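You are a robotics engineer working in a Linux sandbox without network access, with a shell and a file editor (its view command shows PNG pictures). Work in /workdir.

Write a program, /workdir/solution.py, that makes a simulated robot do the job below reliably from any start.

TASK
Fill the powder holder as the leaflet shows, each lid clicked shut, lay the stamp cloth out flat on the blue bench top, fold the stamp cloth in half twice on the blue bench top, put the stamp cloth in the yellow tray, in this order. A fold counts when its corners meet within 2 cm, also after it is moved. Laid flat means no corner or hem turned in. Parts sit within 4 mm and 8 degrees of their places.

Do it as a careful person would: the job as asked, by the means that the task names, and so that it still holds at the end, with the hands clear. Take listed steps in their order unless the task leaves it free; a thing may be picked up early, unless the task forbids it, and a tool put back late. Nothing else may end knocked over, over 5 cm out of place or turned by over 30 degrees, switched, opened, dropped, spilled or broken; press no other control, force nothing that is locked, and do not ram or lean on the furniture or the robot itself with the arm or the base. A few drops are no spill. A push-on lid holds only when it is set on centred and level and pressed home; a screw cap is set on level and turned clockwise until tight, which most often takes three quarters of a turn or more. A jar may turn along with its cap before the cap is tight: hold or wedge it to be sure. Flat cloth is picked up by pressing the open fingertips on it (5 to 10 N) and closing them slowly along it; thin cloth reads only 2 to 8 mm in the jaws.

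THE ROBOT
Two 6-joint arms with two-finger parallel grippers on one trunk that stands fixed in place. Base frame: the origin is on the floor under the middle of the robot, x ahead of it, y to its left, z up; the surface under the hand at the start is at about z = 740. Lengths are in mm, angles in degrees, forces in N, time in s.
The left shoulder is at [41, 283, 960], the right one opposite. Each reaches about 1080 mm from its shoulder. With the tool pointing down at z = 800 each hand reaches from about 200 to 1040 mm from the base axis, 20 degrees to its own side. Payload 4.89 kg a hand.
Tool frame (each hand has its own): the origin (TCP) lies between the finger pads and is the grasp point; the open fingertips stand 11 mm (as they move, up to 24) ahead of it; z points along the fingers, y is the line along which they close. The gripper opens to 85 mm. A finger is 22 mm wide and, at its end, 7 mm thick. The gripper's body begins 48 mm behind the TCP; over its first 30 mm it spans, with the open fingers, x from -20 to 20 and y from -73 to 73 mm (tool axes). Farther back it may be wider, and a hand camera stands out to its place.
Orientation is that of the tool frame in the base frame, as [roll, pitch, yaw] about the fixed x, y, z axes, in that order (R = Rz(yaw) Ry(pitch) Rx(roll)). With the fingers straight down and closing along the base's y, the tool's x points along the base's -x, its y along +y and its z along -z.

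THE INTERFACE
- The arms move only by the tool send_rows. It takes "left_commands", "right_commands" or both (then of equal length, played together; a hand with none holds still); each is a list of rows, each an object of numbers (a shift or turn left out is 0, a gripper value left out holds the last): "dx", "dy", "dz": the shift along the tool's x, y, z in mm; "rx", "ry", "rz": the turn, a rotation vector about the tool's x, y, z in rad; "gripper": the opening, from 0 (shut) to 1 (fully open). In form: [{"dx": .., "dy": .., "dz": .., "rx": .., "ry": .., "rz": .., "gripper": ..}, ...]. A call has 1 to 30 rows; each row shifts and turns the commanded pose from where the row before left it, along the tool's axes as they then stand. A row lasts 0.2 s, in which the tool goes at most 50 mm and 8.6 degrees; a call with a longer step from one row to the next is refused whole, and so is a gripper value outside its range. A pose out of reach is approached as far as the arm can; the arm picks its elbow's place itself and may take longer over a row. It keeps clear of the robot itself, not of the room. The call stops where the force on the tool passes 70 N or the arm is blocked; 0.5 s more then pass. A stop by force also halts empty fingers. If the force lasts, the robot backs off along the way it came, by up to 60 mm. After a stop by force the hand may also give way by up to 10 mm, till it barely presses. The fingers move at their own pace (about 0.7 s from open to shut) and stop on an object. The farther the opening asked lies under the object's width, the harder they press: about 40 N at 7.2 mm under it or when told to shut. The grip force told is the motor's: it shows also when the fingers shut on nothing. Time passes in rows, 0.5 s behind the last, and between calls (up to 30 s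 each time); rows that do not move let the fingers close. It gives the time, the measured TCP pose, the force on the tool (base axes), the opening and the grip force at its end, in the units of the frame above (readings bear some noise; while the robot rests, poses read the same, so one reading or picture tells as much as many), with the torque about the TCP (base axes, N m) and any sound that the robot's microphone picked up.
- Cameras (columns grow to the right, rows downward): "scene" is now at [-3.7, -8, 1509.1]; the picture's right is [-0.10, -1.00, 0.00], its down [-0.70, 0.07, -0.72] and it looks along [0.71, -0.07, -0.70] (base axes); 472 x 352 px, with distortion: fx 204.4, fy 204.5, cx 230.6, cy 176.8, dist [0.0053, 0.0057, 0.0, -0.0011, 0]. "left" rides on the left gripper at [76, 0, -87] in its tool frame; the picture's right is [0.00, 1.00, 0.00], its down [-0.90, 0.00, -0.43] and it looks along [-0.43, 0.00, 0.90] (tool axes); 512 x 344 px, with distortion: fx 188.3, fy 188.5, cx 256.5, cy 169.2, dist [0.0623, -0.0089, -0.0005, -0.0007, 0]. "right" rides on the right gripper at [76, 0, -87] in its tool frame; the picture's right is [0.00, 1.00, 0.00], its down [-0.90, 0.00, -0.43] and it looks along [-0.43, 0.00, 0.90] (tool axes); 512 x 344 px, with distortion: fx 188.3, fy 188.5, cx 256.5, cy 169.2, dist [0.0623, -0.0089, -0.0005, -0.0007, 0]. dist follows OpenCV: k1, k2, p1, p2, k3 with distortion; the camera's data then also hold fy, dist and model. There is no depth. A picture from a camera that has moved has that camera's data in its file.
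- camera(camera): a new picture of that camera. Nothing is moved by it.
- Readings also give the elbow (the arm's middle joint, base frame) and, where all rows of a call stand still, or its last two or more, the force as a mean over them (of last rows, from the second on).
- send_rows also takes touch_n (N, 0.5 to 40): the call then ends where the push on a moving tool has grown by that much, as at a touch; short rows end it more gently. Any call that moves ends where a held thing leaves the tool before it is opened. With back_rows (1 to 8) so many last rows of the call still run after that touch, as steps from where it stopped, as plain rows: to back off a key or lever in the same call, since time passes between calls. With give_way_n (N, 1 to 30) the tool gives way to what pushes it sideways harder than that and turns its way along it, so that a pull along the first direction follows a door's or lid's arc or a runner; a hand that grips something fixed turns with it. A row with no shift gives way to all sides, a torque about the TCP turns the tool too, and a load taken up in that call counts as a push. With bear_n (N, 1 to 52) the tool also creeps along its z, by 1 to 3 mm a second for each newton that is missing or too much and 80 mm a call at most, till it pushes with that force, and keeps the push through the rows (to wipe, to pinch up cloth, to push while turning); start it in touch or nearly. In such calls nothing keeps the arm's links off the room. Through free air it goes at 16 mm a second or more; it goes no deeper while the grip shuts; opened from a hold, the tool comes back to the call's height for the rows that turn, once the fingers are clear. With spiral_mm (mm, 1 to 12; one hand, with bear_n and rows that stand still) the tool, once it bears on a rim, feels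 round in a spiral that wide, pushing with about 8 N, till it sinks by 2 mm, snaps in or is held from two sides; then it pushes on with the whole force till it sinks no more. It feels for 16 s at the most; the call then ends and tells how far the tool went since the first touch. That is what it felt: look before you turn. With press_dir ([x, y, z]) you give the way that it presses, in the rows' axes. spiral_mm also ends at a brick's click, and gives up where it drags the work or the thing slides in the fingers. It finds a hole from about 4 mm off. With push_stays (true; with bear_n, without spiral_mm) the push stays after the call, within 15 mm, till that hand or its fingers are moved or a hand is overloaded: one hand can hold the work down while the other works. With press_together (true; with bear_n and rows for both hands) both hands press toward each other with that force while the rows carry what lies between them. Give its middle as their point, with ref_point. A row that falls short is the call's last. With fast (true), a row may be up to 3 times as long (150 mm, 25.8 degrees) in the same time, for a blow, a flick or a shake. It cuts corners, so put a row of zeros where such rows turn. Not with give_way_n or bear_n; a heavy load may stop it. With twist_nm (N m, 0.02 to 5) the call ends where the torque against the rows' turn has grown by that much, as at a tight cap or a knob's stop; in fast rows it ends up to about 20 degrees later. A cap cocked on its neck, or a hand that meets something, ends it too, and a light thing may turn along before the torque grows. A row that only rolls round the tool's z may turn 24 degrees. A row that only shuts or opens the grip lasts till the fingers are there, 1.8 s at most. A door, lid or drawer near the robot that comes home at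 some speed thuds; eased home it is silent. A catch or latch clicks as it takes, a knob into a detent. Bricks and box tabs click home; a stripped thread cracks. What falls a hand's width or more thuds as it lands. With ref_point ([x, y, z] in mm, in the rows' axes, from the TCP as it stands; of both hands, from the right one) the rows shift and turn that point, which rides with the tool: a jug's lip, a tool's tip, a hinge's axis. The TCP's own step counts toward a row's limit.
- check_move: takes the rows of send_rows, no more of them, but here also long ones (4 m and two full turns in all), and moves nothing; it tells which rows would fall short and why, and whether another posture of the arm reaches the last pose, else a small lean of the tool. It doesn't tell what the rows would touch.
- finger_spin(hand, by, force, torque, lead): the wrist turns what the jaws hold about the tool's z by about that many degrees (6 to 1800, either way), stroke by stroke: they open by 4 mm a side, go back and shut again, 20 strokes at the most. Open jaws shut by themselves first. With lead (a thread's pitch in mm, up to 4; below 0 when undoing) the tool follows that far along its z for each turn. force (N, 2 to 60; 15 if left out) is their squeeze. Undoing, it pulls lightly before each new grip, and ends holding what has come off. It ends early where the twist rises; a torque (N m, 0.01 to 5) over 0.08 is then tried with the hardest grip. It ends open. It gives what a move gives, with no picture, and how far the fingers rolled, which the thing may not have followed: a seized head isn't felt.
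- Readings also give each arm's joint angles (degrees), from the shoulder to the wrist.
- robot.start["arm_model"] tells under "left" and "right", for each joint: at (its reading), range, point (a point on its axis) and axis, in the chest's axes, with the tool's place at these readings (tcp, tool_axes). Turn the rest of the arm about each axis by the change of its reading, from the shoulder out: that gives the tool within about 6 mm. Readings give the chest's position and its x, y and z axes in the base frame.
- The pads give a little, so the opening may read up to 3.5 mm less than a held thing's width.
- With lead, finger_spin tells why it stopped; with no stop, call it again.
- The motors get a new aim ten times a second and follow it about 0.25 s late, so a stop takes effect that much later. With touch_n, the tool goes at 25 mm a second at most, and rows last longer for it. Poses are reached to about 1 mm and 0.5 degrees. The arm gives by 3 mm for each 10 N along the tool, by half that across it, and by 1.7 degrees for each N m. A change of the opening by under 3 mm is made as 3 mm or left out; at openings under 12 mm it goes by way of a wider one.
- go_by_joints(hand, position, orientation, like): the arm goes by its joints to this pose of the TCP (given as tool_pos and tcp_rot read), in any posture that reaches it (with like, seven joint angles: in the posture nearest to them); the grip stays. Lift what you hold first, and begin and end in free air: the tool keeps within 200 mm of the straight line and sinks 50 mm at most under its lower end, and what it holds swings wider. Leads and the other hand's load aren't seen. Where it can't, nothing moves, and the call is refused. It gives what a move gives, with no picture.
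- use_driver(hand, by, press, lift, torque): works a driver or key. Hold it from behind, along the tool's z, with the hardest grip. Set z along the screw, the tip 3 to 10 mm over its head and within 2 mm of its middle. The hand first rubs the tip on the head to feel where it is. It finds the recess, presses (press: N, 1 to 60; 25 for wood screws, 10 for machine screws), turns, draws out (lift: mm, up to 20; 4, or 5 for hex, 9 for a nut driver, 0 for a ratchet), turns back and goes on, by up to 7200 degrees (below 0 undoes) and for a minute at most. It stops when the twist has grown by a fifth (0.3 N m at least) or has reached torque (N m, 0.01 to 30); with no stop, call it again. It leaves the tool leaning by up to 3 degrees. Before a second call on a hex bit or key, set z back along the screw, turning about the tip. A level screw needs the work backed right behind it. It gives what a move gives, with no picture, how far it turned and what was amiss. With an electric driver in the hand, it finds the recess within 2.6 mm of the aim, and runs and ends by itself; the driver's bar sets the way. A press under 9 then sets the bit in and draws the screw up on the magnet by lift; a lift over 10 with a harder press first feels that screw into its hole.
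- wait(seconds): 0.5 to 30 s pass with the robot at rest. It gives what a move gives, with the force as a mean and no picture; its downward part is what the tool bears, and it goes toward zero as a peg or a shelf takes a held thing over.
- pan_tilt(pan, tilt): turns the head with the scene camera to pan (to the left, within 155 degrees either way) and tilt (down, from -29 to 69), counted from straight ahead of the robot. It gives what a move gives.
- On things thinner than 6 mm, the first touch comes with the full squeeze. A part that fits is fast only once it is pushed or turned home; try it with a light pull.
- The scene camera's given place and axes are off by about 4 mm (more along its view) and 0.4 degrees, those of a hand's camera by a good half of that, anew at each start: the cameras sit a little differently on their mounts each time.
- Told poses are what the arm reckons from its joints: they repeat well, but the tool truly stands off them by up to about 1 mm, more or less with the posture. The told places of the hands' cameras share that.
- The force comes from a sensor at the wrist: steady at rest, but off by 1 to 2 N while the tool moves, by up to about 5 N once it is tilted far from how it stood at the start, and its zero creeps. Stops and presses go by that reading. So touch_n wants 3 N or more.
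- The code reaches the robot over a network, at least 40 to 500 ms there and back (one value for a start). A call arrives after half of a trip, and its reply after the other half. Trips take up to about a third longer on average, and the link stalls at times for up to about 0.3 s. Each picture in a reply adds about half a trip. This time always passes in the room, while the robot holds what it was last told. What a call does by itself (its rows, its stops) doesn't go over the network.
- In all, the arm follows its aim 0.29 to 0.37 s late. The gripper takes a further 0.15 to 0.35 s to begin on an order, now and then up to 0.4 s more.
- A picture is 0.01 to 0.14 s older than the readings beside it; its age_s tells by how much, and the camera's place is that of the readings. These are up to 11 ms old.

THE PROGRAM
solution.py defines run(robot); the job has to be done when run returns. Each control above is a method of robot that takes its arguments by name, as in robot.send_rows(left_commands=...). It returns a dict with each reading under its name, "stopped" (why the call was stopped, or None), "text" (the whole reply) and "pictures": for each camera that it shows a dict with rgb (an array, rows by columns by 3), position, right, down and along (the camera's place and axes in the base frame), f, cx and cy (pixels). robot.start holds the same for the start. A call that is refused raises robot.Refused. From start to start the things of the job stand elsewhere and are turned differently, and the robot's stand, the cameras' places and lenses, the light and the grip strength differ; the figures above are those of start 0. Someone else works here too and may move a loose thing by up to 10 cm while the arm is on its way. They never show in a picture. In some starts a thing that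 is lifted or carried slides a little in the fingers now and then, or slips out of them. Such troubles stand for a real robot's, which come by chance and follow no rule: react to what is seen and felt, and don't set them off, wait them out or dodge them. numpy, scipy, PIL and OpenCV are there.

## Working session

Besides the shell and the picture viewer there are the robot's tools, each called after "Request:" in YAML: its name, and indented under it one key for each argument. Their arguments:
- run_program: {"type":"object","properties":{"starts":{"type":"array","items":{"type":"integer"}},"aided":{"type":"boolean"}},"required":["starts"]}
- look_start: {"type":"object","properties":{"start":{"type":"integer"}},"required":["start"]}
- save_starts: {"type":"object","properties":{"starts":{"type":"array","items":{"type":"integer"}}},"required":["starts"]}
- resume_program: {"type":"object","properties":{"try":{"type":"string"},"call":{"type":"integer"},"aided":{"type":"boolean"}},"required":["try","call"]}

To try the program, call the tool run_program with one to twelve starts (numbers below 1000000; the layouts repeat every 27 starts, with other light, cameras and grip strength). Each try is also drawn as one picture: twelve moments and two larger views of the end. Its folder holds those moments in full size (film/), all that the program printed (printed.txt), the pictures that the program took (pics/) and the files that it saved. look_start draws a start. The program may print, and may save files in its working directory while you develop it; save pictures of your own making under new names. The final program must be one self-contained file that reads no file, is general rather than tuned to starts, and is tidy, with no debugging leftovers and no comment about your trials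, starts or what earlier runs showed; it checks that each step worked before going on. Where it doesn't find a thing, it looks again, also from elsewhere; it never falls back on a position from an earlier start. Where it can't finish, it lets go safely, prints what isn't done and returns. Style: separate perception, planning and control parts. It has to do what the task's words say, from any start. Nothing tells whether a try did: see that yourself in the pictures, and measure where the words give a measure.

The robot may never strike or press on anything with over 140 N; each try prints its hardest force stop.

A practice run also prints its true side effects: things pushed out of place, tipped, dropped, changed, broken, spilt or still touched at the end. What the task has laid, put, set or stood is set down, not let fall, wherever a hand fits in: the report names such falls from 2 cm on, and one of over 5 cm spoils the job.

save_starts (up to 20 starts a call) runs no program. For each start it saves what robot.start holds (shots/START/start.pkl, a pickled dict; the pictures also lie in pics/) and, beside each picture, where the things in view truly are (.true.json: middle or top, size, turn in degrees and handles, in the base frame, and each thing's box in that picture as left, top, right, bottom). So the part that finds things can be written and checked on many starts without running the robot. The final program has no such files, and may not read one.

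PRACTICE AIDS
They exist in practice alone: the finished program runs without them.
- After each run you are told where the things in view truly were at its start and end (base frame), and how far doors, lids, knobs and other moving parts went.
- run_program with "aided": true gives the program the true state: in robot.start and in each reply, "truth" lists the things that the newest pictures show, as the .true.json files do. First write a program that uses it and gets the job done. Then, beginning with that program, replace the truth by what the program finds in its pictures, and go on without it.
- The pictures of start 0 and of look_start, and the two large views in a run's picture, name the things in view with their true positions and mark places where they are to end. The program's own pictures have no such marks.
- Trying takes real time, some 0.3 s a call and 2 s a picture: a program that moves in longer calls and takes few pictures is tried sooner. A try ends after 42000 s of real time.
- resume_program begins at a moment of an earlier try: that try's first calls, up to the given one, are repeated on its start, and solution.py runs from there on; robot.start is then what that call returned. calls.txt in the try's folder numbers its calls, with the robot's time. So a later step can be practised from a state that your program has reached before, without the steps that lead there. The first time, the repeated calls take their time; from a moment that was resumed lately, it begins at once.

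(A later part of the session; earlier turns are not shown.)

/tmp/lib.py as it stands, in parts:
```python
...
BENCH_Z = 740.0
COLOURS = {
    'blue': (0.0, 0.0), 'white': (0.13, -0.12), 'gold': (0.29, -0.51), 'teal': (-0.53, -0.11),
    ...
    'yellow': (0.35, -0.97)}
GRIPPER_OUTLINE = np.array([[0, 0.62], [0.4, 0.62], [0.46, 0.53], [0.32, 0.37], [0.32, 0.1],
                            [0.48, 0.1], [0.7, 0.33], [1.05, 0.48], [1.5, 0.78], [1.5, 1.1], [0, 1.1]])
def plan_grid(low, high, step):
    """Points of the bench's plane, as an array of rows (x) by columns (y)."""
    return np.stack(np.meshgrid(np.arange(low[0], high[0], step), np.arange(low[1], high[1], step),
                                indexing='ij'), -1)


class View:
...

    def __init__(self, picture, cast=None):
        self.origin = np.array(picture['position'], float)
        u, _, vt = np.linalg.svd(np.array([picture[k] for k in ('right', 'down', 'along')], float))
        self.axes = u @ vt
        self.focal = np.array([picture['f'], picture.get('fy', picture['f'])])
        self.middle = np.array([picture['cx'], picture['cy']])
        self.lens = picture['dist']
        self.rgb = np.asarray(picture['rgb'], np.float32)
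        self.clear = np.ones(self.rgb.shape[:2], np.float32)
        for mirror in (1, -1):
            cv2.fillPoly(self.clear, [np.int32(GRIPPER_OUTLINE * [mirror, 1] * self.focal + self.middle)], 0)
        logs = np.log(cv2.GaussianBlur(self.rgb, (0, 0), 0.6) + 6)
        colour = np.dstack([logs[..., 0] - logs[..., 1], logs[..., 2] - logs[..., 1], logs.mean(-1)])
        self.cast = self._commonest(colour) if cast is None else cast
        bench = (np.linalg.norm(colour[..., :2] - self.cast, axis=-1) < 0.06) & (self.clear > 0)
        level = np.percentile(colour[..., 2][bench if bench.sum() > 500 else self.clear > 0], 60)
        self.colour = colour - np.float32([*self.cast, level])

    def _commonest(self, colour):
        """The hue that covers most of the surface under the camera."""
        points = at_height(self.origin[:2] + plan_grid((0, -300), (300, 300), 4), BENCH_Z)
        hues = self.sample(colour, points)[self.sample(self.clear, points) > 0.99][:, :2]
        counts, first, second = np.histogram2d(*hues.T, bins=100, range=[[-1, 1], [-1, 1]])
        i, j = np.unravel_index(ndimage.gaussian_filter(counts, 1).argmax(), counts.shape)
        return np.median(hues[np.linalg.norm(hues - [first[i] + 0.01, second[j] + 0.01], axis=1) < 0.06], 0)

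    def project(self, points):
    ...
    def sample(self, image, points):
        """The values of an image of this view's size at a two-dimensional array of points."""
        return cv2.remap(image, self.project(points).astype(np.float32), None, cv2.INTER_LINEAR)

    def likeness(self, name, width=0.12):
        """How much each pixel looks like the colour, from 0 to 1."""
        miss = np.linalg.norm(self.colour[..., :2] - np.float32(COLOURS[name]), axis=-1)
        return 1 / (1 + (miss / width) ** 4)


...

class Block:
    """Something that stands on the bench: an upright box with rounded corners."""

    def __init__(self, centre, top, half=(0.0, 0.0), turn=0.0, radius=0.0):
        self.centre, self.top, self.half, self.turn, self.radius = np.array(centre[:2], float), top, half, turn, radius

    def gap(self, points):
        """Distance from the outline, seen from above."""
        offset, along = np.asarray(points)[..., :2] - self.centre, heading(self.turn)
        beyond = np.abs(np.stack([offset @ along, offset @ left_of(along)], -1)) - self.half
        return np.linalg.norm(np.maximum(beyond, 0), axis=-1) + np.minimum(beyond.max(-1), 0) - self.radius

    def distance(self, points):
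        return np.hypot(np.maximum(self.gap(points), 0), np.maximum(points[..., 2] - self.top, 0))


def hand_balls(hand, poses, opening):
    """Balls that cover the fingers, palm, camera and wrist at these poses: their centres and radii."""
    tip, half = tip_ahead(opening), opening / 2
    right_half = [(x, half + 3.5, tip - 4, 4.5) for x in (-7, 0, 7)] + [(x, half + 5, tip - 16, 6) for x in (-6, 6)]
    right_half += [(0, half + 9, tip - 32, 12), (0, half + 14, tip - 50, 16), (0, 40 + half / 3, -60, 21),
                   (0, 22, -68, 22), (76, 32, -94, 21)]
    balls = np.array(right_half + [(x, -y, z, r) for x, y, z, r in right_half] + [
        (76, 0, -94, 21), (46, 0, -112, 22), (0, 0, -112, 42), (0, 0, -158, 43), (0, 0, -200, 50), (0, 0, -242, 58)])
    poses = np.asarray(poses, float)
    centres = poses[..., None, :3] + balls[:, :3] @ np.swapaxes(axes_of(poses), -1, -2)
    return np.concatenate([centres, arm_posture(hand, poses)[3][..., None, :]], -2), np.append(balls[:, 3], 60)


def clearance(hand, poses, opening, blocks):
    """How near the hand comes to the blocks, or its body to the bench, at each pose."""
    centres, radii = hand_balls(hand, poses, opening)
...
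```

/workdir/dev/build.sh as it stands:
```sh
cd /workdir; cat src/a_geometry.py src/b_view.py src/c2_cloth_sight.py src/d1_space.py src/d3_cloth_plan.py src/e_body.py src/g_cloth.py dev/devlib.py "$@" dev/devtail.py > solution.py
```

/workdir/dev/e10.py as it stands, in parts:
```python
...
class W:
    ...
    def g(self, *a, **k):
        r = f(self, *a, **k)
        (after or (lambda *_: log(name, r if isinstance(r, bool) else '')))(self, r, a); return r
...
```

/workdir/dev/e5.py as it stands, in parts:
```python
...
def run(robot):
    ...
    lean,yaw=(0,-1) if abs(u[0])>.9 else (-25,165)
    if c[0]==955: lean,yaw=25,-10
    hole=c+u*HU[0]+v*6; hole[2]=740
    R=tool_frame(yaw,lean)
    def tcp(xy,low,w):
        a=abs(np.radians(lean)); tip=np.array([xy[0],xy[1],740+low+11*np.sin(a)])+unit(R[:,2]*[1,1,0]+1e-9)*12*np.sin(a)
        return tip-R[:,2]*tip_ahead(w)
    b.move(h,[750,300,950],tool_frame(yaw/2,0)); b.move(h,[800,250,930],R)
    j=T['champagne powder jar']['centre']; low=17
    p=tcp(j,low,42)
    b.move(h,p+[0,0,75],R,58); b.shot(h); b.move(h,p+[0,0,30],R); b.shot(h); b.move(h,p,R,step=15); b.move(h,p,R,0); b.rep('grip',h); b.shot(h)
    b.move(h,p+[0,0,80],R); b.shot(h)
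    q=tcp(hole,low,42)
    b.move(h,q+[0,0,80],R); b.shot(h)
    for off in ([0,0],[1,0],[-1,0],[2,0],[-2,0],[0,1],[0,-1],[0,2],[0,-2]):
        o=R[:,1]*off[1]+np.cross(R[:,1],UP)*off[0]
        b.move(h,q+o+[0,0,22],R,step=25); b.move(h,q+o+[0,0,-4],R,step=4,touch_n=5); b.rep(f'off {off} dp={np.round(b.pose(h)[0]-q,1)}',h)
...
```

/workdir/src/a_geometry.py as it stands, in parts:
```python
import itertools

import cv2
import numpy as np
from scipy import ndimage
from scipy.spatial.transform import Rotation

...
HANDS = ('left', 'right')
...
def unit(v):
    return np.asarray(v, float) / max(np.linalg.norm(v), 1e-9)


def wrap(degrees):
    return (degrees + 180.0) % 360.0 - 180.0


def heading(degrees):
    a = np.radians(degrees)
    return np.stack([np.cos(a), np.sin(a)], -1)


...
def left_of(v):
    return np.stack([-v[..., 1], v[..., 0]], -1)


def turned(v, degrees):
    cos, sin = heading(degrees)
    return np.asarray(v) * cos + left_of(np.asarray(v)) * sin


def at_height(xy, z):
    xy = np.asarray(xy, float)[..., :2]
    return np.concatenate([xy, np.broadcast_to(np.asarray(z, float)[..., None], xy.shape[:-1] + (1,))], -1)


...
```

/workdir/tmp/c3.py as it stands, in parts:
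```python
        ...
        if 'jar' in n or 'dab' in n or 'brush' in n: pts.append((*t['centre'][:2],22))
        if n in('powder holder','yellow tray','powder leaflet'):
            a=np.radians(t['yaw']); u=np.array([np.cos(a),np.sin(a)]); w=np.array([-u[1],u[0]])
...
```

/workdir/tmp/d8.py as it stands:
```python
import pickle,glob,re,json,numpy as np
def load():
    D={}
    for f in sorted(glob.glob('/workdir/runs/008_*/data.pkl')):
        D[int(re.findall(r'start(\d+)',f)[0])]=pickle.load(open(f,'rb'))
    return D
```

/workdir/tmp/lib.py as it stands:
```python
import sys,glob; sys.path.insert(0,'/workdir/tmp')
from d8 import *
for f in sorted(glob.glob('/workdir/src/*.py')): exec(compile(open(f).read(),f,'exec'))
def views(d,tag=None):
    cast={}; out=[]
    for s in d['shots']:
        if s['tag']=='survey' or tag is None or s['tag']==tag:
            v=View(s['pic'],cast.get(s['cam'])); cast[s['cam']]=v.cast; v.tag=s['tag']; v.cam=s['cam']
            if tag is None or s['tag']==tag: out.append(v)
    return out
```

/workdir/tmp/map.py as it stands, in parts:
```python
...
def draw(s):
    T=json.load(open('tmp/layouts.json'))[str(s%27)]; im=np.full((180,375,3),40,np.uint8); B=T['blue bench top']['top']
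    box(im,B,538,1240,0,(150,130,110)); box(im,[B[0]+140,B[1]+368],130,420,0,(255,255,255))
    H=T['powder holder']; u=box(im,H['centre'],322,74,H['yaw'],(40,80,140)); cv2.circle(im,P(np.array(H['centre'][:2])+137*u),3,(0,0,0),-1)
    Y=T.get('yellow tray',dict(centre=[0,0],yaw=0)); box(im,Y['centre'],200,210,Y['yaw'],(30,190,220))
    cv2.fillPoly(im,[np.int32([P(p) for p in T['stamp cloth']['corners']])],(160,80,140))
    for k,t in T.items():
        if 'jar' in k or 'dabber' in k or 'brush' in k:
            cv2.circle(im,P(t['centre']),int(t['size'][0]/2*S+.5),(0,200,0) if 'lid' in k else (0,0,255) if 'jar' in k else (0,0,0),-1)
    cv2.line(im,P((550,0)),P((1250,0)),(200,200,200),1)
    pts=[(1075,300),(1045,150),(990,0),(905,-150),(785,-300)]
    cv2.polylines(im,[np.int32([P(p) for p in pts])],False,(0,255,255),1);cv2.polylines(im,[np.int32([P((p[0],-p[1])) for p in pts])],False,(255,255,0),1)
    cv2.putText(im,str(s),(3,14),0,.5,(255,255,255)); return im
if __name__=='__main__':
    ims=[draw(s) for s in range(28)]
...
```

```bash
cd /workdir; python3 - <<'E'
s=open('src/b_view.py').read()
a=s.index('COLOURS = {'); b=s.index('GRIPPER_OUTLINE =')
s=s[:a]+'''GREY = (0.14, -0.12)
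COLOURS = {  # hue, the share of it that glare may leave, and the range of brightness
    'blue': ((0.0, 0.0), 1.0, (-9, 9)), 'white': (GREY, 1.0, (0.15, 9)), 'paper': (GREY, 1.0, (-0.15, 9)),
    'black': (GREY, 1.0, (-9, -0.7)), 'gold': ((0.3, -0.52), 0.65, (-0.2, 9)), 'teal': ((-0.62, -0.11), 0.55, (-9, 9)),
    'red': ((1.08, -0.14), 0.6, (-9, 9)), 'purple': ((0.29, 0.22), 1.0, (-9, 9)), 'violet': ((0.4, 0.38), 0.7, (-9, 9)),
    'brown': ((0.37, -0.31), 0.8, (-0.7, -0.2)), 'wood': ((0.48, -0.52), 0.8, (-9, 9)),
    'yellow': ((0.35, -1.0), 0.8, (-9, 9))}
'''+s[b:]
a=s.index('    def likeness')
s=s[:a]+'''    def sees(self, points):
        return self.sample(self.clear, points) > 0.99

    def likeness(self, name, width=0.12):
        """How much each pixel looks like the colour, from 0 to 1."""
        if (name, width) not in self.likenesses:
            hue, palest, brightness = COLOURS[name]
            wanted, seen, level = np.float32(hue) - np.float32(GREY), self.colour[..., :2] - GREY, self.colour[..., 2]
            share = np.clip(seen @ wanted / max(wanted @ wanted, 1e-6), palest, 1)
            miss = np.hypot(np.linalg.norm(seen - share[..., None] * wanted, axis=-1),
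                            0.7 * (level - np.clip(level, *brightness)))
            self.likenesses[name, width] = np.float32(1 / (1 + (miss / width) ** 4))
        return self.likenesses[name, width]
'''
s=s.replace('''    def __init__(self, picture, cast=None):
        self.origin = np.array(picture['position'], float)
        u, _, vt = np.linalg.svd(np.array([picture[k] for k in ('right', 'down', 'along')], float))
        self.axes = u @ vt
''','''    def __init__(self, picture, cast=None, mount=np.zeros(6)):
        u, _, vt = np.linalg.svd(np.array([picture[k] for k in ('right', 'down', 'along')], float))
        self.told = np.array(picture['position'], float), u @ vt
        self.remount(mount)
''')
s=s.replace('''        self.colour = colour - np.float32([*self.cast, level])
''','''        self.colour = colour - np.float32([*self.cast, level])
        self.likenesses = {}

    def remount(self, mount):
        """Corrects the camera's told place by a shift (mm) and a turn (degrees) in its own axes."""
        origin, axes = self.told
        self.origin = origin + mount[:3] @ axes
        self.axes = Rotation.from_rotvec(mount[3:], degrees=True).as_matrix() @ axes
''')
s=s.replace("hues = self.sample(colour, points)[self.sample(self.clear, points) > 0.99][:, :2]","hues = self.sample(colour, points)[self.sees(points)][:, :2]")
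open('src/b_view.py','w').write(s)
s=open('src/a_geometry.py').read()
s=s.replace("from scipy import ndimage\n","from scipy import ndimage, optimize\n").replace("import itertools\n","import collections\nimport itertools\n")
s+='''

class Block:
    """Something that stands on the bench: an upright box with rounded corners."""

    def __init__(self, centre, top, half=(0.0, 0.0), turn=0.0, radius=0.0):
        self.centre, self.top, self.turn, self.radius = np.array(centre[:2], float), top, turn, radius
        self.half = np.array(half, float)

    def at(self, local):
        """Where points given along and across the box lie."""
        return self.centre + turned(np.asarray(local, float), self.turn)

    def rim(self):
        """Points along the box's outline, without its rounding."""
        corners = self.half * [[1, 1], [-1, 1], [-1, -1], [1, -1], [1, 1]]
        return self.at(np.concatenate([np.linspace(a, b, int(np.linalg.norm(b - a) / 25) + 1, endpoint=False)
                                       for a, b in zip(corners, corners[1:])]))

    def gap(self, points):
        """Distance from the outline, seen from above."""
        return box_gap(turned(np.asarray(points)[..., :2] - self.centre, -self.turn), self.half) - self.radius

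    def distance(self, points):
        return np.hypot(np.maximum(self.gap(points), 0), np.maximum(points[..., 2] - self.top, 0))


def box_gap(local, half):
    beyond = np.abs(local) - half
    return np.linalg.norm(np.maximum(beyond, 0), axis=-1) + np.minimum(beyond.max(-1), 0)
'''
s=s.replace('''    cos, sin = heading(degrees)
    return np.asarray(v) * cos + left_of(np.asarray(v)) * sin
''','''    way = heading(degrees)
    return np.asarray(v) * way[..., :1] + left_of(np.asarray(v)) * way[..., 1:]
''')
open('src/a_geometry.py','w').write(s)
s=open('src/d1_space.py').read()
a=s.index('class Block'); b=s.index('def hand_balls')
open('src/d1_space.py','w').write(s[:a]+s[b:])
E
cat > src/c1_parts_sight.py <<'E'


# ======================================================================================
# Perception: the bench, the holder and the parts.
# ======================================================================================

# `disc` is the radius of the coloured top, `hold` how high the fingertips grip, `seat` the foot's height in place.
Part = collections.namedtuple('Part', 'name colour hole width height disc hold seat')
POWDERS = (('champagne', 'gold'), ('white', 'white'), ('teal', 'teal'), ('ruby', 'red'))
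JARS = [Part(f'{name} jar', colour, k, 42, 34, 17.5, 17, 745) for k, (name, colour) in enumerate(POWDERS)]
LIDS = [Part(f'{colour} lid', colour, k, 44.4, 13, 22, 2, 771) for k, (_, colour) in enumerate(POWDERS)]
TOOLS = [Part('dabber', 'white', 4, 22, 71, 8.5, 24, 745), Part('brush', 'brown', 5, 26, 72, 14, 20, 745)]
PARTS = JARS + LIDS + TOOLS  # in the leaflet's order

HOLDER_Z = 758.0
HOLDER_HALF = (161.0, 37.0)
HOLES = np.array([[u, 6.0] for u in (-130, -72, -14, 44, 94, 137)])
DOTS = HOLES - [0, 33]
DOT_COLOURS = ('gold', 'white', 'teal', 'red', 'violet', 'black')
DOT_RADIUS = 6.5


def blend(views, colour, grid, z, kernel=None):
    """The likeness to a colour over a grid at height z, as a mean of the views; filtered if a kernel is given."""
    points = at_height(grid, z)
    total, weights = 0.0, 1e-3
    for view in views:
        likeness, seen = view.sample(view.likeness(colour), points), np.float32(view.sees(points))
        if kernel is not None:
            likeness, seen = cv2.filter2D(likeness, -1, kernel), cv2.erode(seen, np.uint8(kernel > 0))
        weight = seen * ((view.origin[2] - z) / np.linalg.norm(points - view.origin, axis=-1)) ** 2
        total, weights = total + likeness * weight, weights + weight
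    return total / np.maximum(weights, 0.25)


def disc_scores(views, colour, radius, grid, z):
    """How well a disc of that colour and radius fits at each point of the grid, up to 1."""
    step = grid[1, 0, 0] - grid[0, 0, 0]
    offsets = np.arange(-((radius + 9) // step), (radius + 9) // step + 1) * step
    distance = np.hypot(offsets, offsets[:, None])
    disc, ring = distance < radius * 0.93, (distance > radius + 2) & (distance < radius + 8)
    return blend(views, colour, grid, z, np.float32(disc / disc.sum() - 0.7 * ring / ring.sum()))


def fit_disc(view, colour, radius, centre, z, reach):
    """The exact centre of a disc that lies within `reach` of `centre`; None if none shows there."""
    grid = plan_grid(centre - radius - reach - 9, centre + radius + reach + 10, 1.0)
    scores = disc_scores([view], colour, radius, grid, z) * (np.linalg.norm(grid - centre, axis=-1) < reach)
    if scores.max() < 0.4:
        return None
    centre = grid[scores > scores.max() - 0.02].mean(0)
    ways, radii = heading(np.arange(0, 360, 7.5)), radius + np.arange(-4.5, 4.6, 0.25)
    terms = np.column_stack([ways, np.ones(len(ways))])
    for _ in range(2):
        rays = at_height(centre + ways[:, None] * radii[:, None], z)
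        change = ndimage.gaussian_filter1d(view.sample(view.rgb, rays), 3, axis=1, order=1, mode='nearest')
        strength = np.linalg.norm(change, axis=-1)
        peak = np.maximum(strength - 0.7 * strength.max(1, keepdims=True), 1e-9)
        edges = peak @ radii / peak.sum(1) - radius
        fit = optimize.least_squares(lambda x: terms @ x - edges, np.zeros(3), loss='cauchy', f_scale=0.4)
        centre = centre + fit.x[:2]
    return centre if np.median(np.abs(fit.fun)) < 0.7 and abs(fit.x[2]) < 2.6 else None


def largest_patch(mask, grid, least_area):
    """The grid's points in the largest patch of the mask, or None if that is too small."""
    labels, _ = ndimage.label(ndimage.binary_opening(mask, iterations=2))
    points = grid[labels == np.bincount(labels[labels > 0], minlength=2).argmax().clip(1)]
    return points if len(points) * (grid[1, 0, 0] - grid[0, 0, 0]) ** 2 > least_area else None


def box_round(points, top):
    """The smallest block round the points, turned along its length."""
    centre, size, turn = cv2.minAreaRect(np.float32(points))
    return Block(centre, top, np.sort(size)[::-1] / 2, turn if size[0] > size[1] else turn + 90)


def find_bench(views):
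    """The lowest and the highest x and y of the bench top."""
    grid = plan_grid((400, -1000), (1400, 1000), 5.0)
    points = largest_patch(ndimage.binary_closing(blend(views, 'blue', grid, BENCH_Z) > 0.5, iterations=3), grid, 1e5)
    return None if points is None else np.percentile(points, [0.3, 99.7], axis=0)


def find_front(view, rough):
    """The exact x of the bench's front edge, or None where too little of it shows."""
    points = at_height(plan_grid((rough - 16, view.origin[1] - 240), (rough + 16, view.origin[1] + 240), 0.5), BENCH_Z)
    colours = view.sample(view.rgb, points)
    contrast = colours[-8:].mean(0) - colours[:8].mean(0)
    bare = (view.sample(view.likeness('blue'), points[-8:]).min(0) > 0.6) & view.sees(points).all(0)
    bare &= np.linalg.norm(contrast, axis=1) > 25
    rise = (ndimage.gaussian_filter1d(colours, 3, axis=0, order=1, mode='nearest') * contrast).sum(-1)
    return points[rise[:, bare].mean(1).argmax(), 0, 0] if bare.sum() > 100 else None


def find_leaflet(views, grid):
    """Blocks that step up along the leaflet's sloping face."""
    points = largest_patch(blend(views, 'paper', grid, BENCH_Z + 5) > 0.5, grid, 12000)
    if points is None:
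        return []
    foot = np.percentile(points[:, 0], 2) - 7
    right, left = np.percentile(points[points[:, 0] < foot + 30, 1], [0, 100])
    return [Block((foot + 0.5 * rise + 100, (left + right) / 2), BENCH_Z + rise + 38, (100, (left - right) / 2 + 4))
            for rise in range(0, 266, 38)]


def find_tray(views, grid):
    points = largest_patch(blend(views, 'yellow', grid, BENCH_Z + 20) > 0.5, grid, 20000)
    return None if points is None else box_round(points, BENCH_Z + 22)


def find_holder(views, grid):
    """The holder as a block that is turned from its first hole toward its last, or None."""
    wood = ndimage.binary_closing(blend(views, 'wood', grid, HOLDER_Z) > 0.4, iterations=2)
    points = largest_patch(wood, grid, 5000)
    if points is None:
        return None
    rough = box_round(points, HOLDER_Z)
    near = plan_grid(rough.centre - 260, rough.centre + 260, 2.0)
    shifts = turned(plan_grid((-60, -20), (61, 21), 2.0), rough.turn) + rough.centre
    turns = rough.turn + np.add.outer([0, 180], np.arange(-6, 6.1, 0.5)).ravel()
    scores = 0.0
    for dot, colour in zip(DOTS, DOT_COLOURS):
        cells = (shifts[:, :, None] + turned(dot, turns) - near[0, 0]) / 2.0
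        scores = scores + ndimage.map_coordinates(disc_scores(views, colour, DOT_RADIUS, near, HOLDER_Z),
                                                  np.moveaxis(cells, -1, 0), order=1)
    i, j, k = np.unravel_index(scores.argmax(), scores.shape)
    return Block(shifts[i, j], HOLDER_Z, HOLDER_HALF, wrap(turns[k])) if scores.max() > 0.9 else None


def fit_dots(view, holder, reach):
    """The holder's coloured dots that show in the view, as {number: centre}."""
    found = {k: fit_disc(view, colour, DOT_RADIUS, dot, HOLDER_Z, reach)
             for k, (dot, colour) in enumerate(zip(holder.at(DOTS), DOT_COLOURS))}
    return {k: centre for k, centre in found.items() if centre is not None}


def fit_holder(view, holder, near):
    """The holder's exact place, best round the point `near`; None if it no longer stands about there."""
    dots = fit_dots(view, holder, 13)
    if len(dots) < 3:
        return None
    seen, model = np.array(list(dots.values())), DOTS[list(dots)]
    weights = 1 / (1 + (np.linalg.norm(seen - near, axis=1, keepdims=True) / 120) ** 2)
    fit = optimize.least_squares(lambda x: (weights * (x[:2] + turned(model, x[2]) - seen)).ravel(),
                                 [*holder.centre, holder.turn], loss='cauchy', f_scale=0.6)
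    return Block(fit.x[:2], HOLDER_Z, HOLDER_HALF, fit.x[2]) if np.median(np.abs(fit.fun)) < 2.5 else None


def fit_mount(views, holder):
    """How a camera truly sits on its hand, from views of the holder's dots from several sides; or None."""
    sightings = [(view, dots) for view in views if len(dots := fit_dots(view, holder, 15)) >= 3]
    if len(sightings) < 3:
        return None
    pixels = [view.project(at_height(list(dots.values()), HOLDER_Z)) for view, dots in sightings]

    def misses(x):
        found = [x[:6] / [2.5, 2.5, 4, 0.25, 0.25, 0.25] / 4]
        for (view, dots), seen in zip(sightings, pixels):
            view.remount(x[:6])
            found.append((view.project(at_height(x[6:8] + turned(DOTS[list(dots)], x[8]), HOLDER_Z)) - seen).ravel())
        return np.concatenate(found)

    fit = optimize.least_squares(misses, [0, 0, 0, 0, 0, 0, *holder.centre, holder.turn], loss='soft_l1', f_scale=0.5)
    return fit.x[:6] if np.median(np.abs(fit.fun)) < 0.6 else None


def find_parts(views, grid, parts, taken):
    """Where those parts stand on the bench, outside the blocks `taken`; the surest are settled first."""
    scores = {part: disc_scores(views, part.colour, part.disc, grid, BENCH_Z + part.height) for part in parts}
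    free = np.min([block.gap(grid) for block in taken], 0) > 6
    places = {}
    while scores:
        part = max(scores, key=lambda part: scores[part][free].max())
        best = scores.pop(part) * free
        if best.max() > 0.36:
            places[part] = grid.reshape(-1, 2)[best.argmax()]
            free &= np.linalg.norm(grid - places[part], axis=-1) > part.width / 2 + 8
    return places
E
cat > tmp/p1.py <<'E'
exec(open('/workdir/tmp/lib.py').read())
import time
NAME={p:(p.name.replace(' jar',' powder jar').replace(' lid',' jar lid').replace('dabber','anti static dabber').replace('brush','powder brush')) for p in PARTS}
if __name__=='__main__':
  for s,d in load().items():
    t0=time.time(); V=views(d,'survey'); T=d['truth']; B=T['blue bench top']['top']
    b=find_bench(V); grid=plan_grid(b[0],b[1],2.5)
    print(s,'bench',(b-[[B[0]-269,B[1]-620],[B[0]+269,B[1]+620]]).round().ravel(),'front',[None if (f:=find_front(v,b[0,0])) is None else round(f-B[0]+269,1) for v in V[:4]],end=' ')
    L=find_leaflet(V,grid); t=T.get('powder leaflet'); print('leaf',L and t and (L[0].centre-t['centre'][:2]-[3.5,0]).round(),L and L[0].half.round(),end=' ')
    Y=find_tray(V,grid); t=T['yellow tray']; print('tray',(Y.centre-t['centre'][:2]).round(),Y.half.round(),round((Y.turn-t['yaw']+45)%90-45),end=' ')
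    H=find_holder(V,grid); t=T['powder holder']; print('holder',H and ((H.centre-t['centre'][:2]).round(),round(wrap(H.turn-t['yaw']))))
    P=find_parts(V,grid,PARTS,[H,Y]+L[:1]); o=[]
    for p in PARTS:
        sc=disc_scores(V,p.colour,p.disc,grid,740+p.height); dd=np.linalg.norm(grid-T[NAME[p]]['centre'][:2],axis=-1); fr=np.min([k.gap(grid) for k in [H,Y]+L[:1]],0)>6
        o.append('%s %.2f/%.2f'%(int(np.linalg.norm(P[p]-T[NAME[p]]['centre'][:2])) if p in P else 'X',sc[dd<12].max(),sc[(dd>30)&fr].max()))
    print('    ',' | '.join(o),round(time.time()-t0))
E
python3 tmp/p1.py
```

```text
111 bench [-5.  0. -3.  0.] front [np.float64(-10.0), np.float64(-6.5), np.float64(-10.0), np.float64(-6.5)] leaf [-9.  8.] [100. 226.] tray [-2.  2.] [103. 101.] 0 holder (array([-3., -2.]), 1)
     9 0.79/0.69 | 6 0.86/0.55 | 4 0.82/0.48 | 5 0.93/0.62 | 3 0.98/0.82 | 5 0.92/0.73 | 4 0.85/0.76 | 4 0.94/0.66 | 6 0.85/0.52 | 7 0.69/0.52 8
114 bench [  0. -15.  15.  -5.] front [np.float64(-4.5), np.float64(-5.0), np.float64(-5.0), np.float64(-4.0)] leaf [-10.   1.] [100. 220.] tray [ 2. -7.] [107. 105.] 1 holder (array([ 5., -3.]), 0)
     5 0.85/0.53 | 2 0.78/0.65 | 8 0.82/0.52 | 9 0.78/0.53 | 1 0.91/0.66 | 2 0.84/0.70 | 461 0.82/0.84 | 7 0.82/0.75 | 1 0.81/0.60 | 4 0.68/0.43 7
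119 bench [-5.  0. -3.  5.] front [np.float64(-10.5), np.float64(-6.5), np.float64(-10.5), np.float64(-6.0)] leaf [-10.   8.] [100. 224.] tray [-1.  3.] [104. 100.] 1 holder (array([-4., -3.]), 0)
     5 0.74/0.69 | 7 0.72/0.59 | 6 0.71/0.46 | 4 0.80/0.61 | 4 0.95/0.70 | 4 0.88/0.84 | 3 0.81/0.73 | 5 0.86/0.71 | 3 0.74/0.50 | 11 0.68/0.61 7
123 bench [-5. -5.  2.  0.] front [np.float64(-3.0), np.float64(-5.5), np.float64(-3.0), np.float64(-5.0)] leaf [-6.  3.] [100. 220.] tray [-2.  1.] [104. 103.] 0 holder (array([-1., -3.]), -1)
     5 0.81/0.65 | 1 0.79/0.49 | 122 0.79/0.47 | 2 0.89/0.52 | 0 0.94/0.79 | 1 0.86/0.73 | 122 0.80/0.83 | 0 0.86/0.77 | 5 0.69/0.55 | 356 0.51/0.62 6
126 bench [-5. -2.  2.  0.] front [np.float64(-7.5), np.float64(-8.0), np.float64(-7.5), np.float64(-8.0)] leaf [-11.   9.] [100. 224.] tray [-5.  3.] [105. 101.] 0 holder (array([-0., -2.]), 0)
     6 0.89/0.51 | 5 0.88/0.55 | 6 0.89/0.67 | 4 0.81/0.54 | 2 0.95/0.69 | 4 0.93/0.75 | 3 0.92/0.69 | 4 0.88/0.71 | 7 0.81/0.51 | 2 0.82/0.51 6
133 bench [  0.   0.   2. -10.] front [np.float64(-0.5), np.float64(-5.5), np.float64(-1.0), np.float64(-5.5)] leaf [-10.   0.] [100. 216.] tray [-1.  2.] [104. 100.] -1 holder (array([1., 2.]), 0)
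     10 0.75/0.57 | 5 0.78/0.62 | 5 0.80/0.53 | 7 0.81/0.66 | 6 0.90/0.80 | 4 0.87/0.83 | 6 0.79/0.78 | 4 0.94/0.78 | 7 0.74/0.52 | 8 0.61/0.57 7
134 bench [  0.  -5.   2. -10.] front [np.float64(-1.5), np.float64(-5.5), np.float64(-1.5), np.float64(-5.5)] leaf [-11.   2.] [100. 220.] tray [-0. -0.] [103. 101.] 0 holder (array([-0.,  1.]), 0)
     10 0.78/0.54 | 1 0.78/0.59 | 9 0.69/0.57 | 3 0.78/0.46 | 2 0.86/0.71 | 2 0.89/0.75 | 6 0.87/0.83 | 7 0.76/0.74 | 306 0.46/0.52 | 5 0.65/0.50 7
144 bench [-5.  0.  2.  0.] front [np.float64(-7.5), np.float64(-6.0), np.float64(-8.0), np.float64(-6.0)] leaf [-10.   9.] [100. 225.] tray [-3.  3.] [104. 100.] 0 holder (array([-1., -0.]), 0)
     3 0.82/0.59 | 9 0.76/0.58 | 7 0.84/0.55 | 5 0.94/0.53 | 5 0.95/0.73 | 3 0.95/0.74 | 5 0.88/0.76 | 4 0.90/0.75 | 7 0.75/0.55 | 8 0.77/0.53 6
147 bench [-5. -5.  2.  0.] front [np.float64(-6.5), np.float64(-4.0), np.float64(-7.0), np.float64(-4.5)] leaf [-10.   5.] [100. 222.] tray [-1. -3.] [103. 100.] 0 holder (array([-1., -1.]), 0)
     3 0.71/0.49 | 244 0.71/0.50 | 9 0.60/0.57 | 2 0.73/0.49 | 3 0.86/0.81 | 96 0.81/0.85 | 2 0.80/0.76 | 5 0.78/0.76 | 656 0.65/0.67 | 4 0.80/0.51 6
155 bench [ 0.  0.  2. -5.] front [np.float64(-1.5), np.float64(-4.5), np.float64(-1.0), np.float64(-4.5)] leaf [-7.  1.] [100. 220.] tray [-1.  3.] [103. 100.] 0 holder (array([-3.,  0.]), 0)
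     8 0.84/0.52 | 3 0.75/0.60 | 4 0.71/0.42 | 6 0.79/0.55 | 3 0.91/0.76 | 6 0.92/0.67 | 5 0.75/0.73 | 3 0.80/0.70 | 3 0.75/0.57 | 9 0.76/0.52 7
163 bench [ 0. -5.  7.  0.] front [np.float64(-1.0), np.float64(-2.5), np.float64(-1.0), np.float64(-2.0)] leaf [-6.  6.] [100. 224.] tray [4. 1.] [105. 100.] 0 holder (array([5., 1.]), 1)
     1 0.68/0.55 | 1 0.76/0.60 | 3 0.77/0.62 | 3 0.85/0.65 | 2 0.89/0.79 | 2 0.86/0.84 | 3 0.90/0.82 | 2 0.94/0.77 | 166 0.47/0.55 | 2 0.63/0.54 8
170 bench [-5. -5.  7. -5.] front [np.float64(-1.0), np.float64(-6.5), np.float64(-1.5), np.float64(-6.5)] leaf [-7.  4.] [100. 218.] tray [-3.  2.] [107. 101.] 0 holder (array([3., 2.]), 0)
     3 0.81/0.53 | 2 0.73/0.61 | 180 0.75/0.57 | 2 0.86/0.56 | 4 0.94/0.68 | 2 0.88/0.67 | 178 0.82/0.82 | 0 0.86/0.65 | 1 0.72/0.55 | 1 0.72/0.62 7
```

```bash
cd /workdir; python3 - <<'E'
s=open('src/c1_parts_sight.py').read()
a=s.index('def find_parts')
s=s[:a]+'''def part_scores(views, part, grid):
    scores = disc_scores(views, part.colour, part.disc, grid, BENCH_Z + part.height)
    return scores + 0.6 * blend(views, part.handle, grid, BENCH_Z + 25) - 0.25 if part.handle else scores


def find_parts(views, grid, parts, taken):
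    """Where those parts stand outside the blocks `taken`; parts of one colour are told apart by their heights."""
    free = np.min([block.gap(grid) for block in taken], 0) > 6
    options, places = {}, {}
    for part in parts:
        scores = part_scores(views, part, grid) * free
        peaks = (scores == ndimage.maximum_filter(scores, 13)) & (scores > LEAST_SCORE)
        options[part] = [(scores[peaks][k] - LEAST_SCORE, part, grid[peaks][k]) for k in np.argsort(-scores[peaks])[:4]]
    for colour in {part.colour for part in parts}:
        choices = itertools.product(*(options[part] + [None] for part in parts if part.colour == colour))
        choices = [[option for option in choice if option] for choice in choices]
        apart = [choice for choice in choices
                 if all(np.linalg.norm(a[2] - b[2]) > 28 for a, b in itertools.combinations(choice, 2))]
        places.update({part: place for _, part, place in max(apart, key=lambda choice: sum(c[0] for c in choice))})
    return places
'''
s=s.replace("'name colour hole width height disc hold seat')","'name colour hole width height disc hold seat handle', defaults=[None])")
s=s.replace("8.5, 24, 745)","8.5, 24, 745, 'violet')").replace("14, 20, 745)","14, 20, 745, 'black')")
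s=s.replace("DOT_RADIUS = 6.5\n","DOT_RADIUS = 6.5\nLEAST_SCORE = 0.4\n").replace("if scores.max() < 0.4:","if scores.max() < LEAST_SCORE:")
s=s.replace("foot = np.percentile(points[:, 0], 2) - 7","foot = np.percentile(points[:, 0], 2) - 2").replace("/ 2 + 4))","/ 2))")
open('src/c1_parts_sight.py','w').write(s)
E
sed -i 's/disc_scores(V,p.colour,p.disc,grid,740+p.height)/part_scores(V,p,grid)/; s/else round(f-B\[0\]+269,1)/else float(f-B[0]+269)/' tmp/p1.py; python3 tmp/p1.py | grep -v bench
cat > tmp/p2.py <<'E'
exec(open('/workdir/tmp/p1.py').read().split('if __name__')[0])
for s,d in load().items():
    V=views(d); T=d['truth']; t=T['powder holder']; H=Block(t['centre'],758,HOLDER_HALF,t['yaw']); o=[]
    for cam in HANDS:
        W=[v for v in V if v.cam==cam]; m=fit_mount(W,H)
        print(s,cam,[len(fit_dots(v,H,15)) for v in W],None if m is None else m.round(2),end=' ')
        if m is None: print(); continue
        for v in W: v.remount(m)
        B=T['blue bench top']['top']; print('front',[f and float(f-B[0]+269) for v in W[:2] for f in [find_front(v,B[0]-272)]],end=' ')
        for v in W:
            for p in PARTS:
                if v.tag==NAME[p]:
                    c=np.array(T[v.tag]['centre'][:2]); f=fit_disc(v,p.colour,p.disc,c,740+p.height,14); print(p.name[-5:],None if f is None else (f-c).round(1),end=' ')
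            if 'hole' in v.tag:
                q=HOLES[int(v.tag[-1])]; h=fit_holder(v,H,H.at(q)); print(v.tag,h and (h.at(q)-H.at(q)).round(1),end=' ')
        print()
E
python3 tmp/p2.py
```

```text
     9 0.79/0.69 | 6 0.86/0.63 | 4 0.82/0.48 | 5 0.93/0.62 | 3 0.98/0.82 | 5 0.92/0.73 | 4 0.85/0.76 | 4 0.94/0.66 | 6 1.09/0.39 | 8 0.55/0.28 9
     5 0.85/0.53 | 2 0.78/0.65 | 4 0.82/0.52 | 9 0.78/0.53 | 1 0.91/0.66 | 2 0.84/0.70 | 1 0.82/0.84 | 7 0.82/0.75 | 3 0.90/0.36 | 2 0.49/0.36 8
     5 0.74/0.69 | 7 0.72/0.59 | 6 0.71/0.46 | 4 0.80/0.61 | 4 0.95/0.70 | 4 0.88/0.84 | 3 0.81/0.73 | 5 0.86/0.71 | 2 0.99/0.36 | 11 0.51/0.42 8
     5 0.81/0.65 | 1 0.79/0.52 | 2 0.79/0.47 | 2 0.89/0.52 | 0 0.94/0.79 | 1 0.86/0.73 | 0 0.80/0.83 | 0 0.86/0.77 | 3 0.87/0.36 | 323 0.44/0.57 7
     6 0.89/0.51 | 5 0.88/0.58 | 6 0.89/0.67 | 4 0.81/0.54 | 2 0.95/0.69 | 4 0.93/0.75 | 3 0.92/0.69 | 4 0.88/0.71 | 7 1.07/0.36 | 2 0.78/0.26 6
     10 0.75/0.57 | 5 0.78/0.62 | 5 0.80/0.53 | 7 0.81/0.66 | 6 0.90/0.80 | 4 0.87/0.83 | 6 0.79/0.78 | 4 0.94/0.78 | 5 0.93/0.36 | 5 0.41/0.32 6
     10 0.78/0.54 | 1 0.78/0.59 | 9 0.69/0.57 | 3 0.78/0.46 | 2 0.86/0.71 | 2 0.89/0.75 | 6 0.87/0.83 | 7 0.76/0.74 | 8 0.63/0.36 | 10 0.65/0.26 8
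     3 0.82/0.59 | 9 0.76/0.64 | 7 0.84/0.55 | 5 0.94/0.53 | 5 0.95/0.73 | 3 0.95/0.74 | 5 0.88/0.76 | 4 0.90/0.75 | 7 1.02/0.36 | 9 0.66/0.28 9
     3 0.71/0.49 | 5 0.71/0.60 | 9 0.60/0.57 | 2 0.73/0.49 | 3 0.86/0.81 | 4 0.81/0.85 | 2 0.80/0.76 | 5 0.78/0.76 | 1 0.90/0.42 | 4 0.92/0.26 9
     8 0.84/0.52 | 3 0.75/0.60 | 4 0.71/0.42 | 6 0.79/0.55 | 3 0.91/0.76 | 6 0.92/0.67 | 5 0.75/0.73 | 3 0.80/0.70 | 3 0.91/0.36 | 9 0.58/0.27 8
     1 0.68/0.55 | 1 0.76/0.60 | 3 0.77/0.62 | 3 0.85/0.65 | 2 0.89/0.79 | 2 0.86/0.84 | 3 0.90/0.82 | 2 0.94/0.77 | 10 0.78/0.36 | 2 0.50/0.29 9
     3 0.81/0.53 | 2 0.73/0.61 | 5 0.75/0.57 | 2 0.86/0.56 | 4 0.94/0.68 | 2 0.88/0.67 | 1 0.82/0.82 | 0 0.86/0.65 | 1 0.91/0.36 | 1 0.58/0.37 8
111 left [1, 2, 3, 0, 0, 1, 0, 4] None 
111 right [1, 1, 3, 1, 3, 6, 5] [-0.42 -0.42 -2.15  0.22  0.02 -0.18] front [-6.5, -6.0] hole3 [ 0.5 -2.7] hole5 [ 1.  -2.3] 
114 left [1, 0, 2, 0, 0, 3, 0, 5] None 
114 right [1, 2, 3, 3, 3, 6, 2] [ 1.11 -2.99  4.25 -0.11 -0.12 -0.35] front [-7.0, -6.0] hole3 [ 0.9 -3.4] hole5 None 
119 left [0, 0, 1, 0, 0, 4, 0, 3, 3, 0, 1, 4, 3] [-1.68 -0.01  4.8  -0.2   0.27  0.45] front [-9.5, -9.5] l jar [-3.2  4. ] d lid [-2.5  3.5] e jar [-4.3  3.4] y jar [-3.6  3.3] e lid [-2.6  3.2] brush [-5.1  2.7] abber [-1.2  4.9] e jar [-3.8  2.6] hole3 [-1.7  2.9] hole5 [-1.6  2.9] 
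119 right [1, 3, 3, 3, 1] [ 0.06  1.42 -3.74  0.18 -0.08  0.01] front [-5.0, -5.0] 
123 left [0, 0, 1, 0, 0, 0, 0, 0, 0, 0] None 
123 right [2, 1, 1, 1, 1, 6, 6, 6] [ 3.64 -2.4  -0.92  0.09  0.08  0.2 ] front [-7.0, -7.0] hole0 [0.9 0.2] hole3 [1.5 0.5] hole5 [ 1.9 -0.1] 
126 left [2, 1, 3, 0, 0, 0, 0, 2, 0, 1, 5, 6] [-2.36  0.07  3.02  0.04 -0.14 -0.08] front [-5.5, -5.5] l lid [0.8 1. ] e jar [-2.4  0.1] brush [1.5 1.8] l jar [-1.1  0.3] abber [-2.1  0.3] e lid [-0.1  0.8] d lid [0.5 0.3] hole0 [ 1.  -0.6] hole3 [ 2.4 -0.5] 
126 right [2, 1, 3, 2, 2, 5] None 
133 left [4, 4, 4, 0, 0, 1, 0, 3, 3, 3, 5, 4] [ 1.89 -0.21 -7.26 -0.07 -0.01 -0.16] front [-5.0, -5.5] y jar [0.3 0.8] e jar [1.5 0.6] e jar [1.5 0.7] e lid [-0.8 -1.3] abber [-2.8 -0.9] brush [-2.7 -2. ] hole0 [ 0.6 -0.3] hole3 [0.6 0.6] hole5 [-0.1  1. ] 
133 right [2, 2, 3, 4, 3] [ 0.02  0.62  1.54  0.25 -0.04  0.05] front [-3.0, -2.5] 
134 left [0, 0, 1, 0, 0, 0, 0, 0, 5, 0, 4, 4] [ -0.02  -0.29 -10.13   0.11  -0.36  -0.2 ] front [-6.0, -6.0] abber [ 1.  -0.7] brush [5.3 1.3] l jar [1.5 0.3] d lid [2.8 0.1] e lid [ 2.1 -0.6] e jar [ 0.  -1.3] e jar [4.5 0.8] hole3 [ 2.2 -1. ] hole5 [ 1.9 -1.4] 
134 right [1, 2, 3, 2, 3, 2] None 
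144 left [2, 0, 2, 0, 0, 2, 2, 1, 0, 5] None 
144 right [2, 2, 2, 2, 3, 4, 3] [ 0.21 -0.94 -3.4   0.07  0.11  0.06] front [-8.0, -8.0] hole3 [-0.6  0. ] hole5 [-1.   0.5] 
147 left [1, 0, 2, 0, 0, 0, 0, 0, 0, 2, 4] None 
147 right [2, 2, 2, 1, 0, 5, 6] None 
155 left [0, 1, 2, 0, 1, 0, 2, 0, 0, 6, 6] None 
155 right [1, 2, 2, 1, 2, 5] None 
163 left [2, 1, 3, 0, 0, 0, 0, 0, 6, 6] [-1.1  -4.68 -5.51  0.19  0.04  0.06] front [-6.5, -6.5] abber [-2.1  0.1] l lid [-0.4  0.9] e lid [-1.8 -0. ] e jar [1.4 1.4] brush [1.3 2.1] hole0 [-0.1 -0.1] hole3 [0.7 0.2] 
163 right [2, 1, 2, 2, 2, 6] None 
170 left [1, 1, 2, 0, 0, 1, 0, 2, 0, 0, 0, 5, 5] None 
170 right [2, 1, 3, 1, 3, 6] [-1.16 -0.49  4.13  0.13 -0.09  0.17] front [-4.0, -4.0] hole5 [3.1 0.2] 
```

```bash
cd /workdir; cat > tmp/p3.py <<'E'
exec(open('/workdir/tmp/p1.py').read().split('if __name__')[0])
for s,d in load().items():
    V=views(d,'survey'); T=d['truth']; c=np.array(T['powder brush']['centre'][:2])
    if s in(114,123,133,163):
        for v in V:
            q=np.array([[[*c,765],[*c,812]]])
            if v.sees(q).all(): print(s,v.cam,v.sample(v.colour,q)[0].round(2).tolist(),round(unit(v.origin-q[0,0])[2],2))
    if s==123:
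        b=find_bench(V); g=plan_grid(b[0],b[1],2.5); sc=part_scores(V,PARTS[9],g); print(c,g.reshape(-1,2)[sc.argmax()],b)
E
python3 tmp/p3.py
```

```text
114 left [[0.019999999552965164, 0.019999999552965164, -0.47999998927116394], [0.3100000023841858, -0.25, -0.5699999928474426]] 0.65
114 right [[0.029999999329447746, 0.009999999776482582, -1.3700000047683716], [0.3799999952316284, -0.3100000023841858, -0.49000000953674316]] 0.59
114 left [[0.1599999964237213, -0.09000000357627869, -0.5299999713897705], [0.36000001430511475, -0.2800000011920929, -0.49000000953674316]] 0.84
114 left [[0.20999999344348907, -0.11999999731779099, -0.5799999833106995], [0.3700000047683716, -0.30000001192092896, -0.44999998807907104]] 0.91
114 right [[0.05999999865889549, -0.03999999910593033, -0.4099999964237213], [0.3700000047683716, -0.3100000023841858, -0.3799999952316284]] 0.83
123 left [[0.009999999776482582, 0.0, -0.5899999737739563], [0.3400000035762787, -0.28999999165534973, -0.6399999856948853]] 0.63
123 right [[0.029999999329447746, -0.0, -0.3199999928474426], [0.23000000417232513, -0.1599999964237213, -0.1899999976158142]] 0.61
123 left [[0.27000001072883606, -0.18000000715255737, -0.6800000071525574], [0.3700000047683716, -0.30000001192092896, -0.5099999904632568]] 0.89
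123 right [[0.33000001311302185, -0.23000000417232513, -0.7699999809265137], [0.3700000047683716, -0.30000001192092896, -0.2800000011920929]] 0.87
[814.  13.] [1137.5   22.5] [[ 595. -800.]
 [1140.  445.]]
133 left [[0.029999999329447746, -0.0, -0.699999988079071], [0.1599999964237213, -0.10000000149011612, -0.3700000047683716]] 0.55
133 right [[-0.029999999329447746, 0.029999999329447746, -1.0099999904632568], [0.3400000035762787, -0.27000001072883606, -0.3499999940395355]] 0.59
133 right [[0.029999999329447746, 0.019999999552965164, -0.46000000834465027], [0.36000001430511475, -0.28999999165534973, -0.41999998688697815]] 0.72
133 left [[0.05000000074505806, 0.0, -0.3799999952316284], [0.36000001430511475, -0.3100000023841858, -0.47999998927116394]] 0.75
133 right [[0.05000000074505806, -0.019999999552965164, -0.3400000035762787], [0.36000001430511475, -0.30000001192092896, -0.38999998569488525]] 0.79
163 left [[0.05000000074505806, -0.019999999552965164, -0.30000001192092896], [0.36000001430511475, -0.2800000011920929, -0.47999998927116394]] 0.74
163 left [[0.3100000023841858, -0.23999999463558197, -0.36000001430511475], [0.3700000047683716, -0.3100000023841858, -0.3700000047683716]] 0.94
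163 right [[0.05999999865889549, -0.05999999865889549, -0.3799999952316284], [0.36000001430511475, -0.28999999165534973, -0.38999998569488525]] 0.79
163 left [[0.3700000047683716, -0.3100000023841858, -0.30000001192092896], [0.3700000047683716, -0.3100000023841858, -0.3400000035762787]] 0.99
163 right [[0.07999999821186066, -0.05999999865889549, -0.46000000834465027], [0.3499999940395355, -0.3400000035762787, -0.3199999928474426]] 0.8
```

```bash
cd /workdir; grep -n "spiral\|press_dir" dev/e*.py | cut -c1-260; grep -rh "since the first touch" runs/00[2-7]*/ --include=*.txt | cut -c1-330 | head -8; grep -rhi "snap" runs/00[2-7]*/ --include=*.txt | cut -c1-260 | head -8; cat dev/mock3.py
```

```text
dev/e5.py:29:    b.send({h:[{}]*3},bear_n=10,spiral_mm=5,press_dir=(R.T@-UP).tolist()); b.rep(f'spiral dp={np.round(b.pose(h)[0]-q,1)}',h); log(b.last['text'][-420:])
spiral dp=[  8.    1.5 -10.3] l: t=79.3 real=284 p=[978.0, 95.8, 771.2] rot=[-179.3, -25.4, -16.2] F=[0.6, 4.4, 8.3] w=0.0 g=33.0 stop= {'the left tool went since the first touch': [4.7, -2.3, 0.0]}
the left tool went since the first touch: [4.7, -2.3, 0.0]
spiral dp=[1.5 1.7 6.5] l: t=51.1 real=224 p=[646.6, 107.0, 785.4] rot=[179.9, 0.1, 179.1] F=[0.1, 0.6, 1.9] w=41.6 g=31.0 stop=stopped in row 3 (left hand): it sank and bears again, or is {'the left tool went since the first touch': [-0.6, 0.1, -12.4]}
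the left tool went since the first touch: [-0.6, 0.1, -12.4]
push dp=[-0.2 -0.4 31.1] l: t=90.6 real=375 p=[646.8, 106.6, 794.8] rot=[-180.0, 0.1, 179.0] F=[-4.1, 1.6, 18.4] w=44.4 g=31.2 stop= {'heard': 'snap'}
"""dry run with a rigid toy cloth that follows shoves"""
src=open('/workdir/dev/mock0.py').read()
src=src.replace("        return dict(pictures={camera:x['pic']}","""        import cv2
        pic=dict(x['pic'])
        if Q:
            M=Ro.from_euler('xyz',s.s[camera+'_tcp_rot'],degrees=True).as_matrix()
            pic.update(position=s.s[camera+'_tool_pos']+M@[76,0,-87],right=M@[0,1,0],down=M@[-.9,0,-.43],along=M@[-.43,0,.9])
            v=G['View'](dict(pic),np.zeros(2)); im=np.zeros((344,512,3),np.uint8); im[:]=np.median(x['pic']['rgb'][60:120,330:380].reshape(-1,3),0)
            q=G['traced'](np.vstack([Q[0],Q[0][:1]])); cv2.fillPoly(im,[np.int32(v.project(G['at_height'](q,742))*16)],(im[0,0]*np.exp([-.12,-.41,-.19])).tolist(),cv2.LINE_AA,4); pic['rgb']=im
        return dict(pictures={camera:pic}""").replace("max(2,85","max(1.2,85").replace("r=R(); G","""Q=[]; C=G['ClothWork']
def hook(name,fn):
    f=getattr(C,name)
    def g(s,*a): r=f(s,*a); fn(s,*a); return r
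    setattr(C,name,g)
def rect(x,y,lx,ly): Q[:]=[np.array([[x,y+ly/2],[x,y-ly/2],[x+lx,y-ly/2],[x+lx,y+ly/2]])]
def sh(s,c,p,g,t=0):
    if Q: Q[0]=g+G['turned'](Q[0]-p,t)
hook('shove',sh); n=[0]
def tr(s,y,span,L):
    n[0]+=1; rect(s.front+10,s.line,*((241,265) if n[0]==1 else (L,539-L)))
hook('trail',tr)
def lg(s,hands):
    import inspect; who=inspect.stack()[2].function; lo,hi=Q[0].min(0),Q[0].max(0)
    if who=='fold': rect((lo[0]+hi[0])/2,s.line,(hi[0]-lo[0])/2,hi[1]-lo[1])
    if who=='stow': Q[0]=Q[0]-Q[0].mean(0)+s.world.tray.centre
hook('let_go',lg)
r=R(); G""")
exec(src)
```

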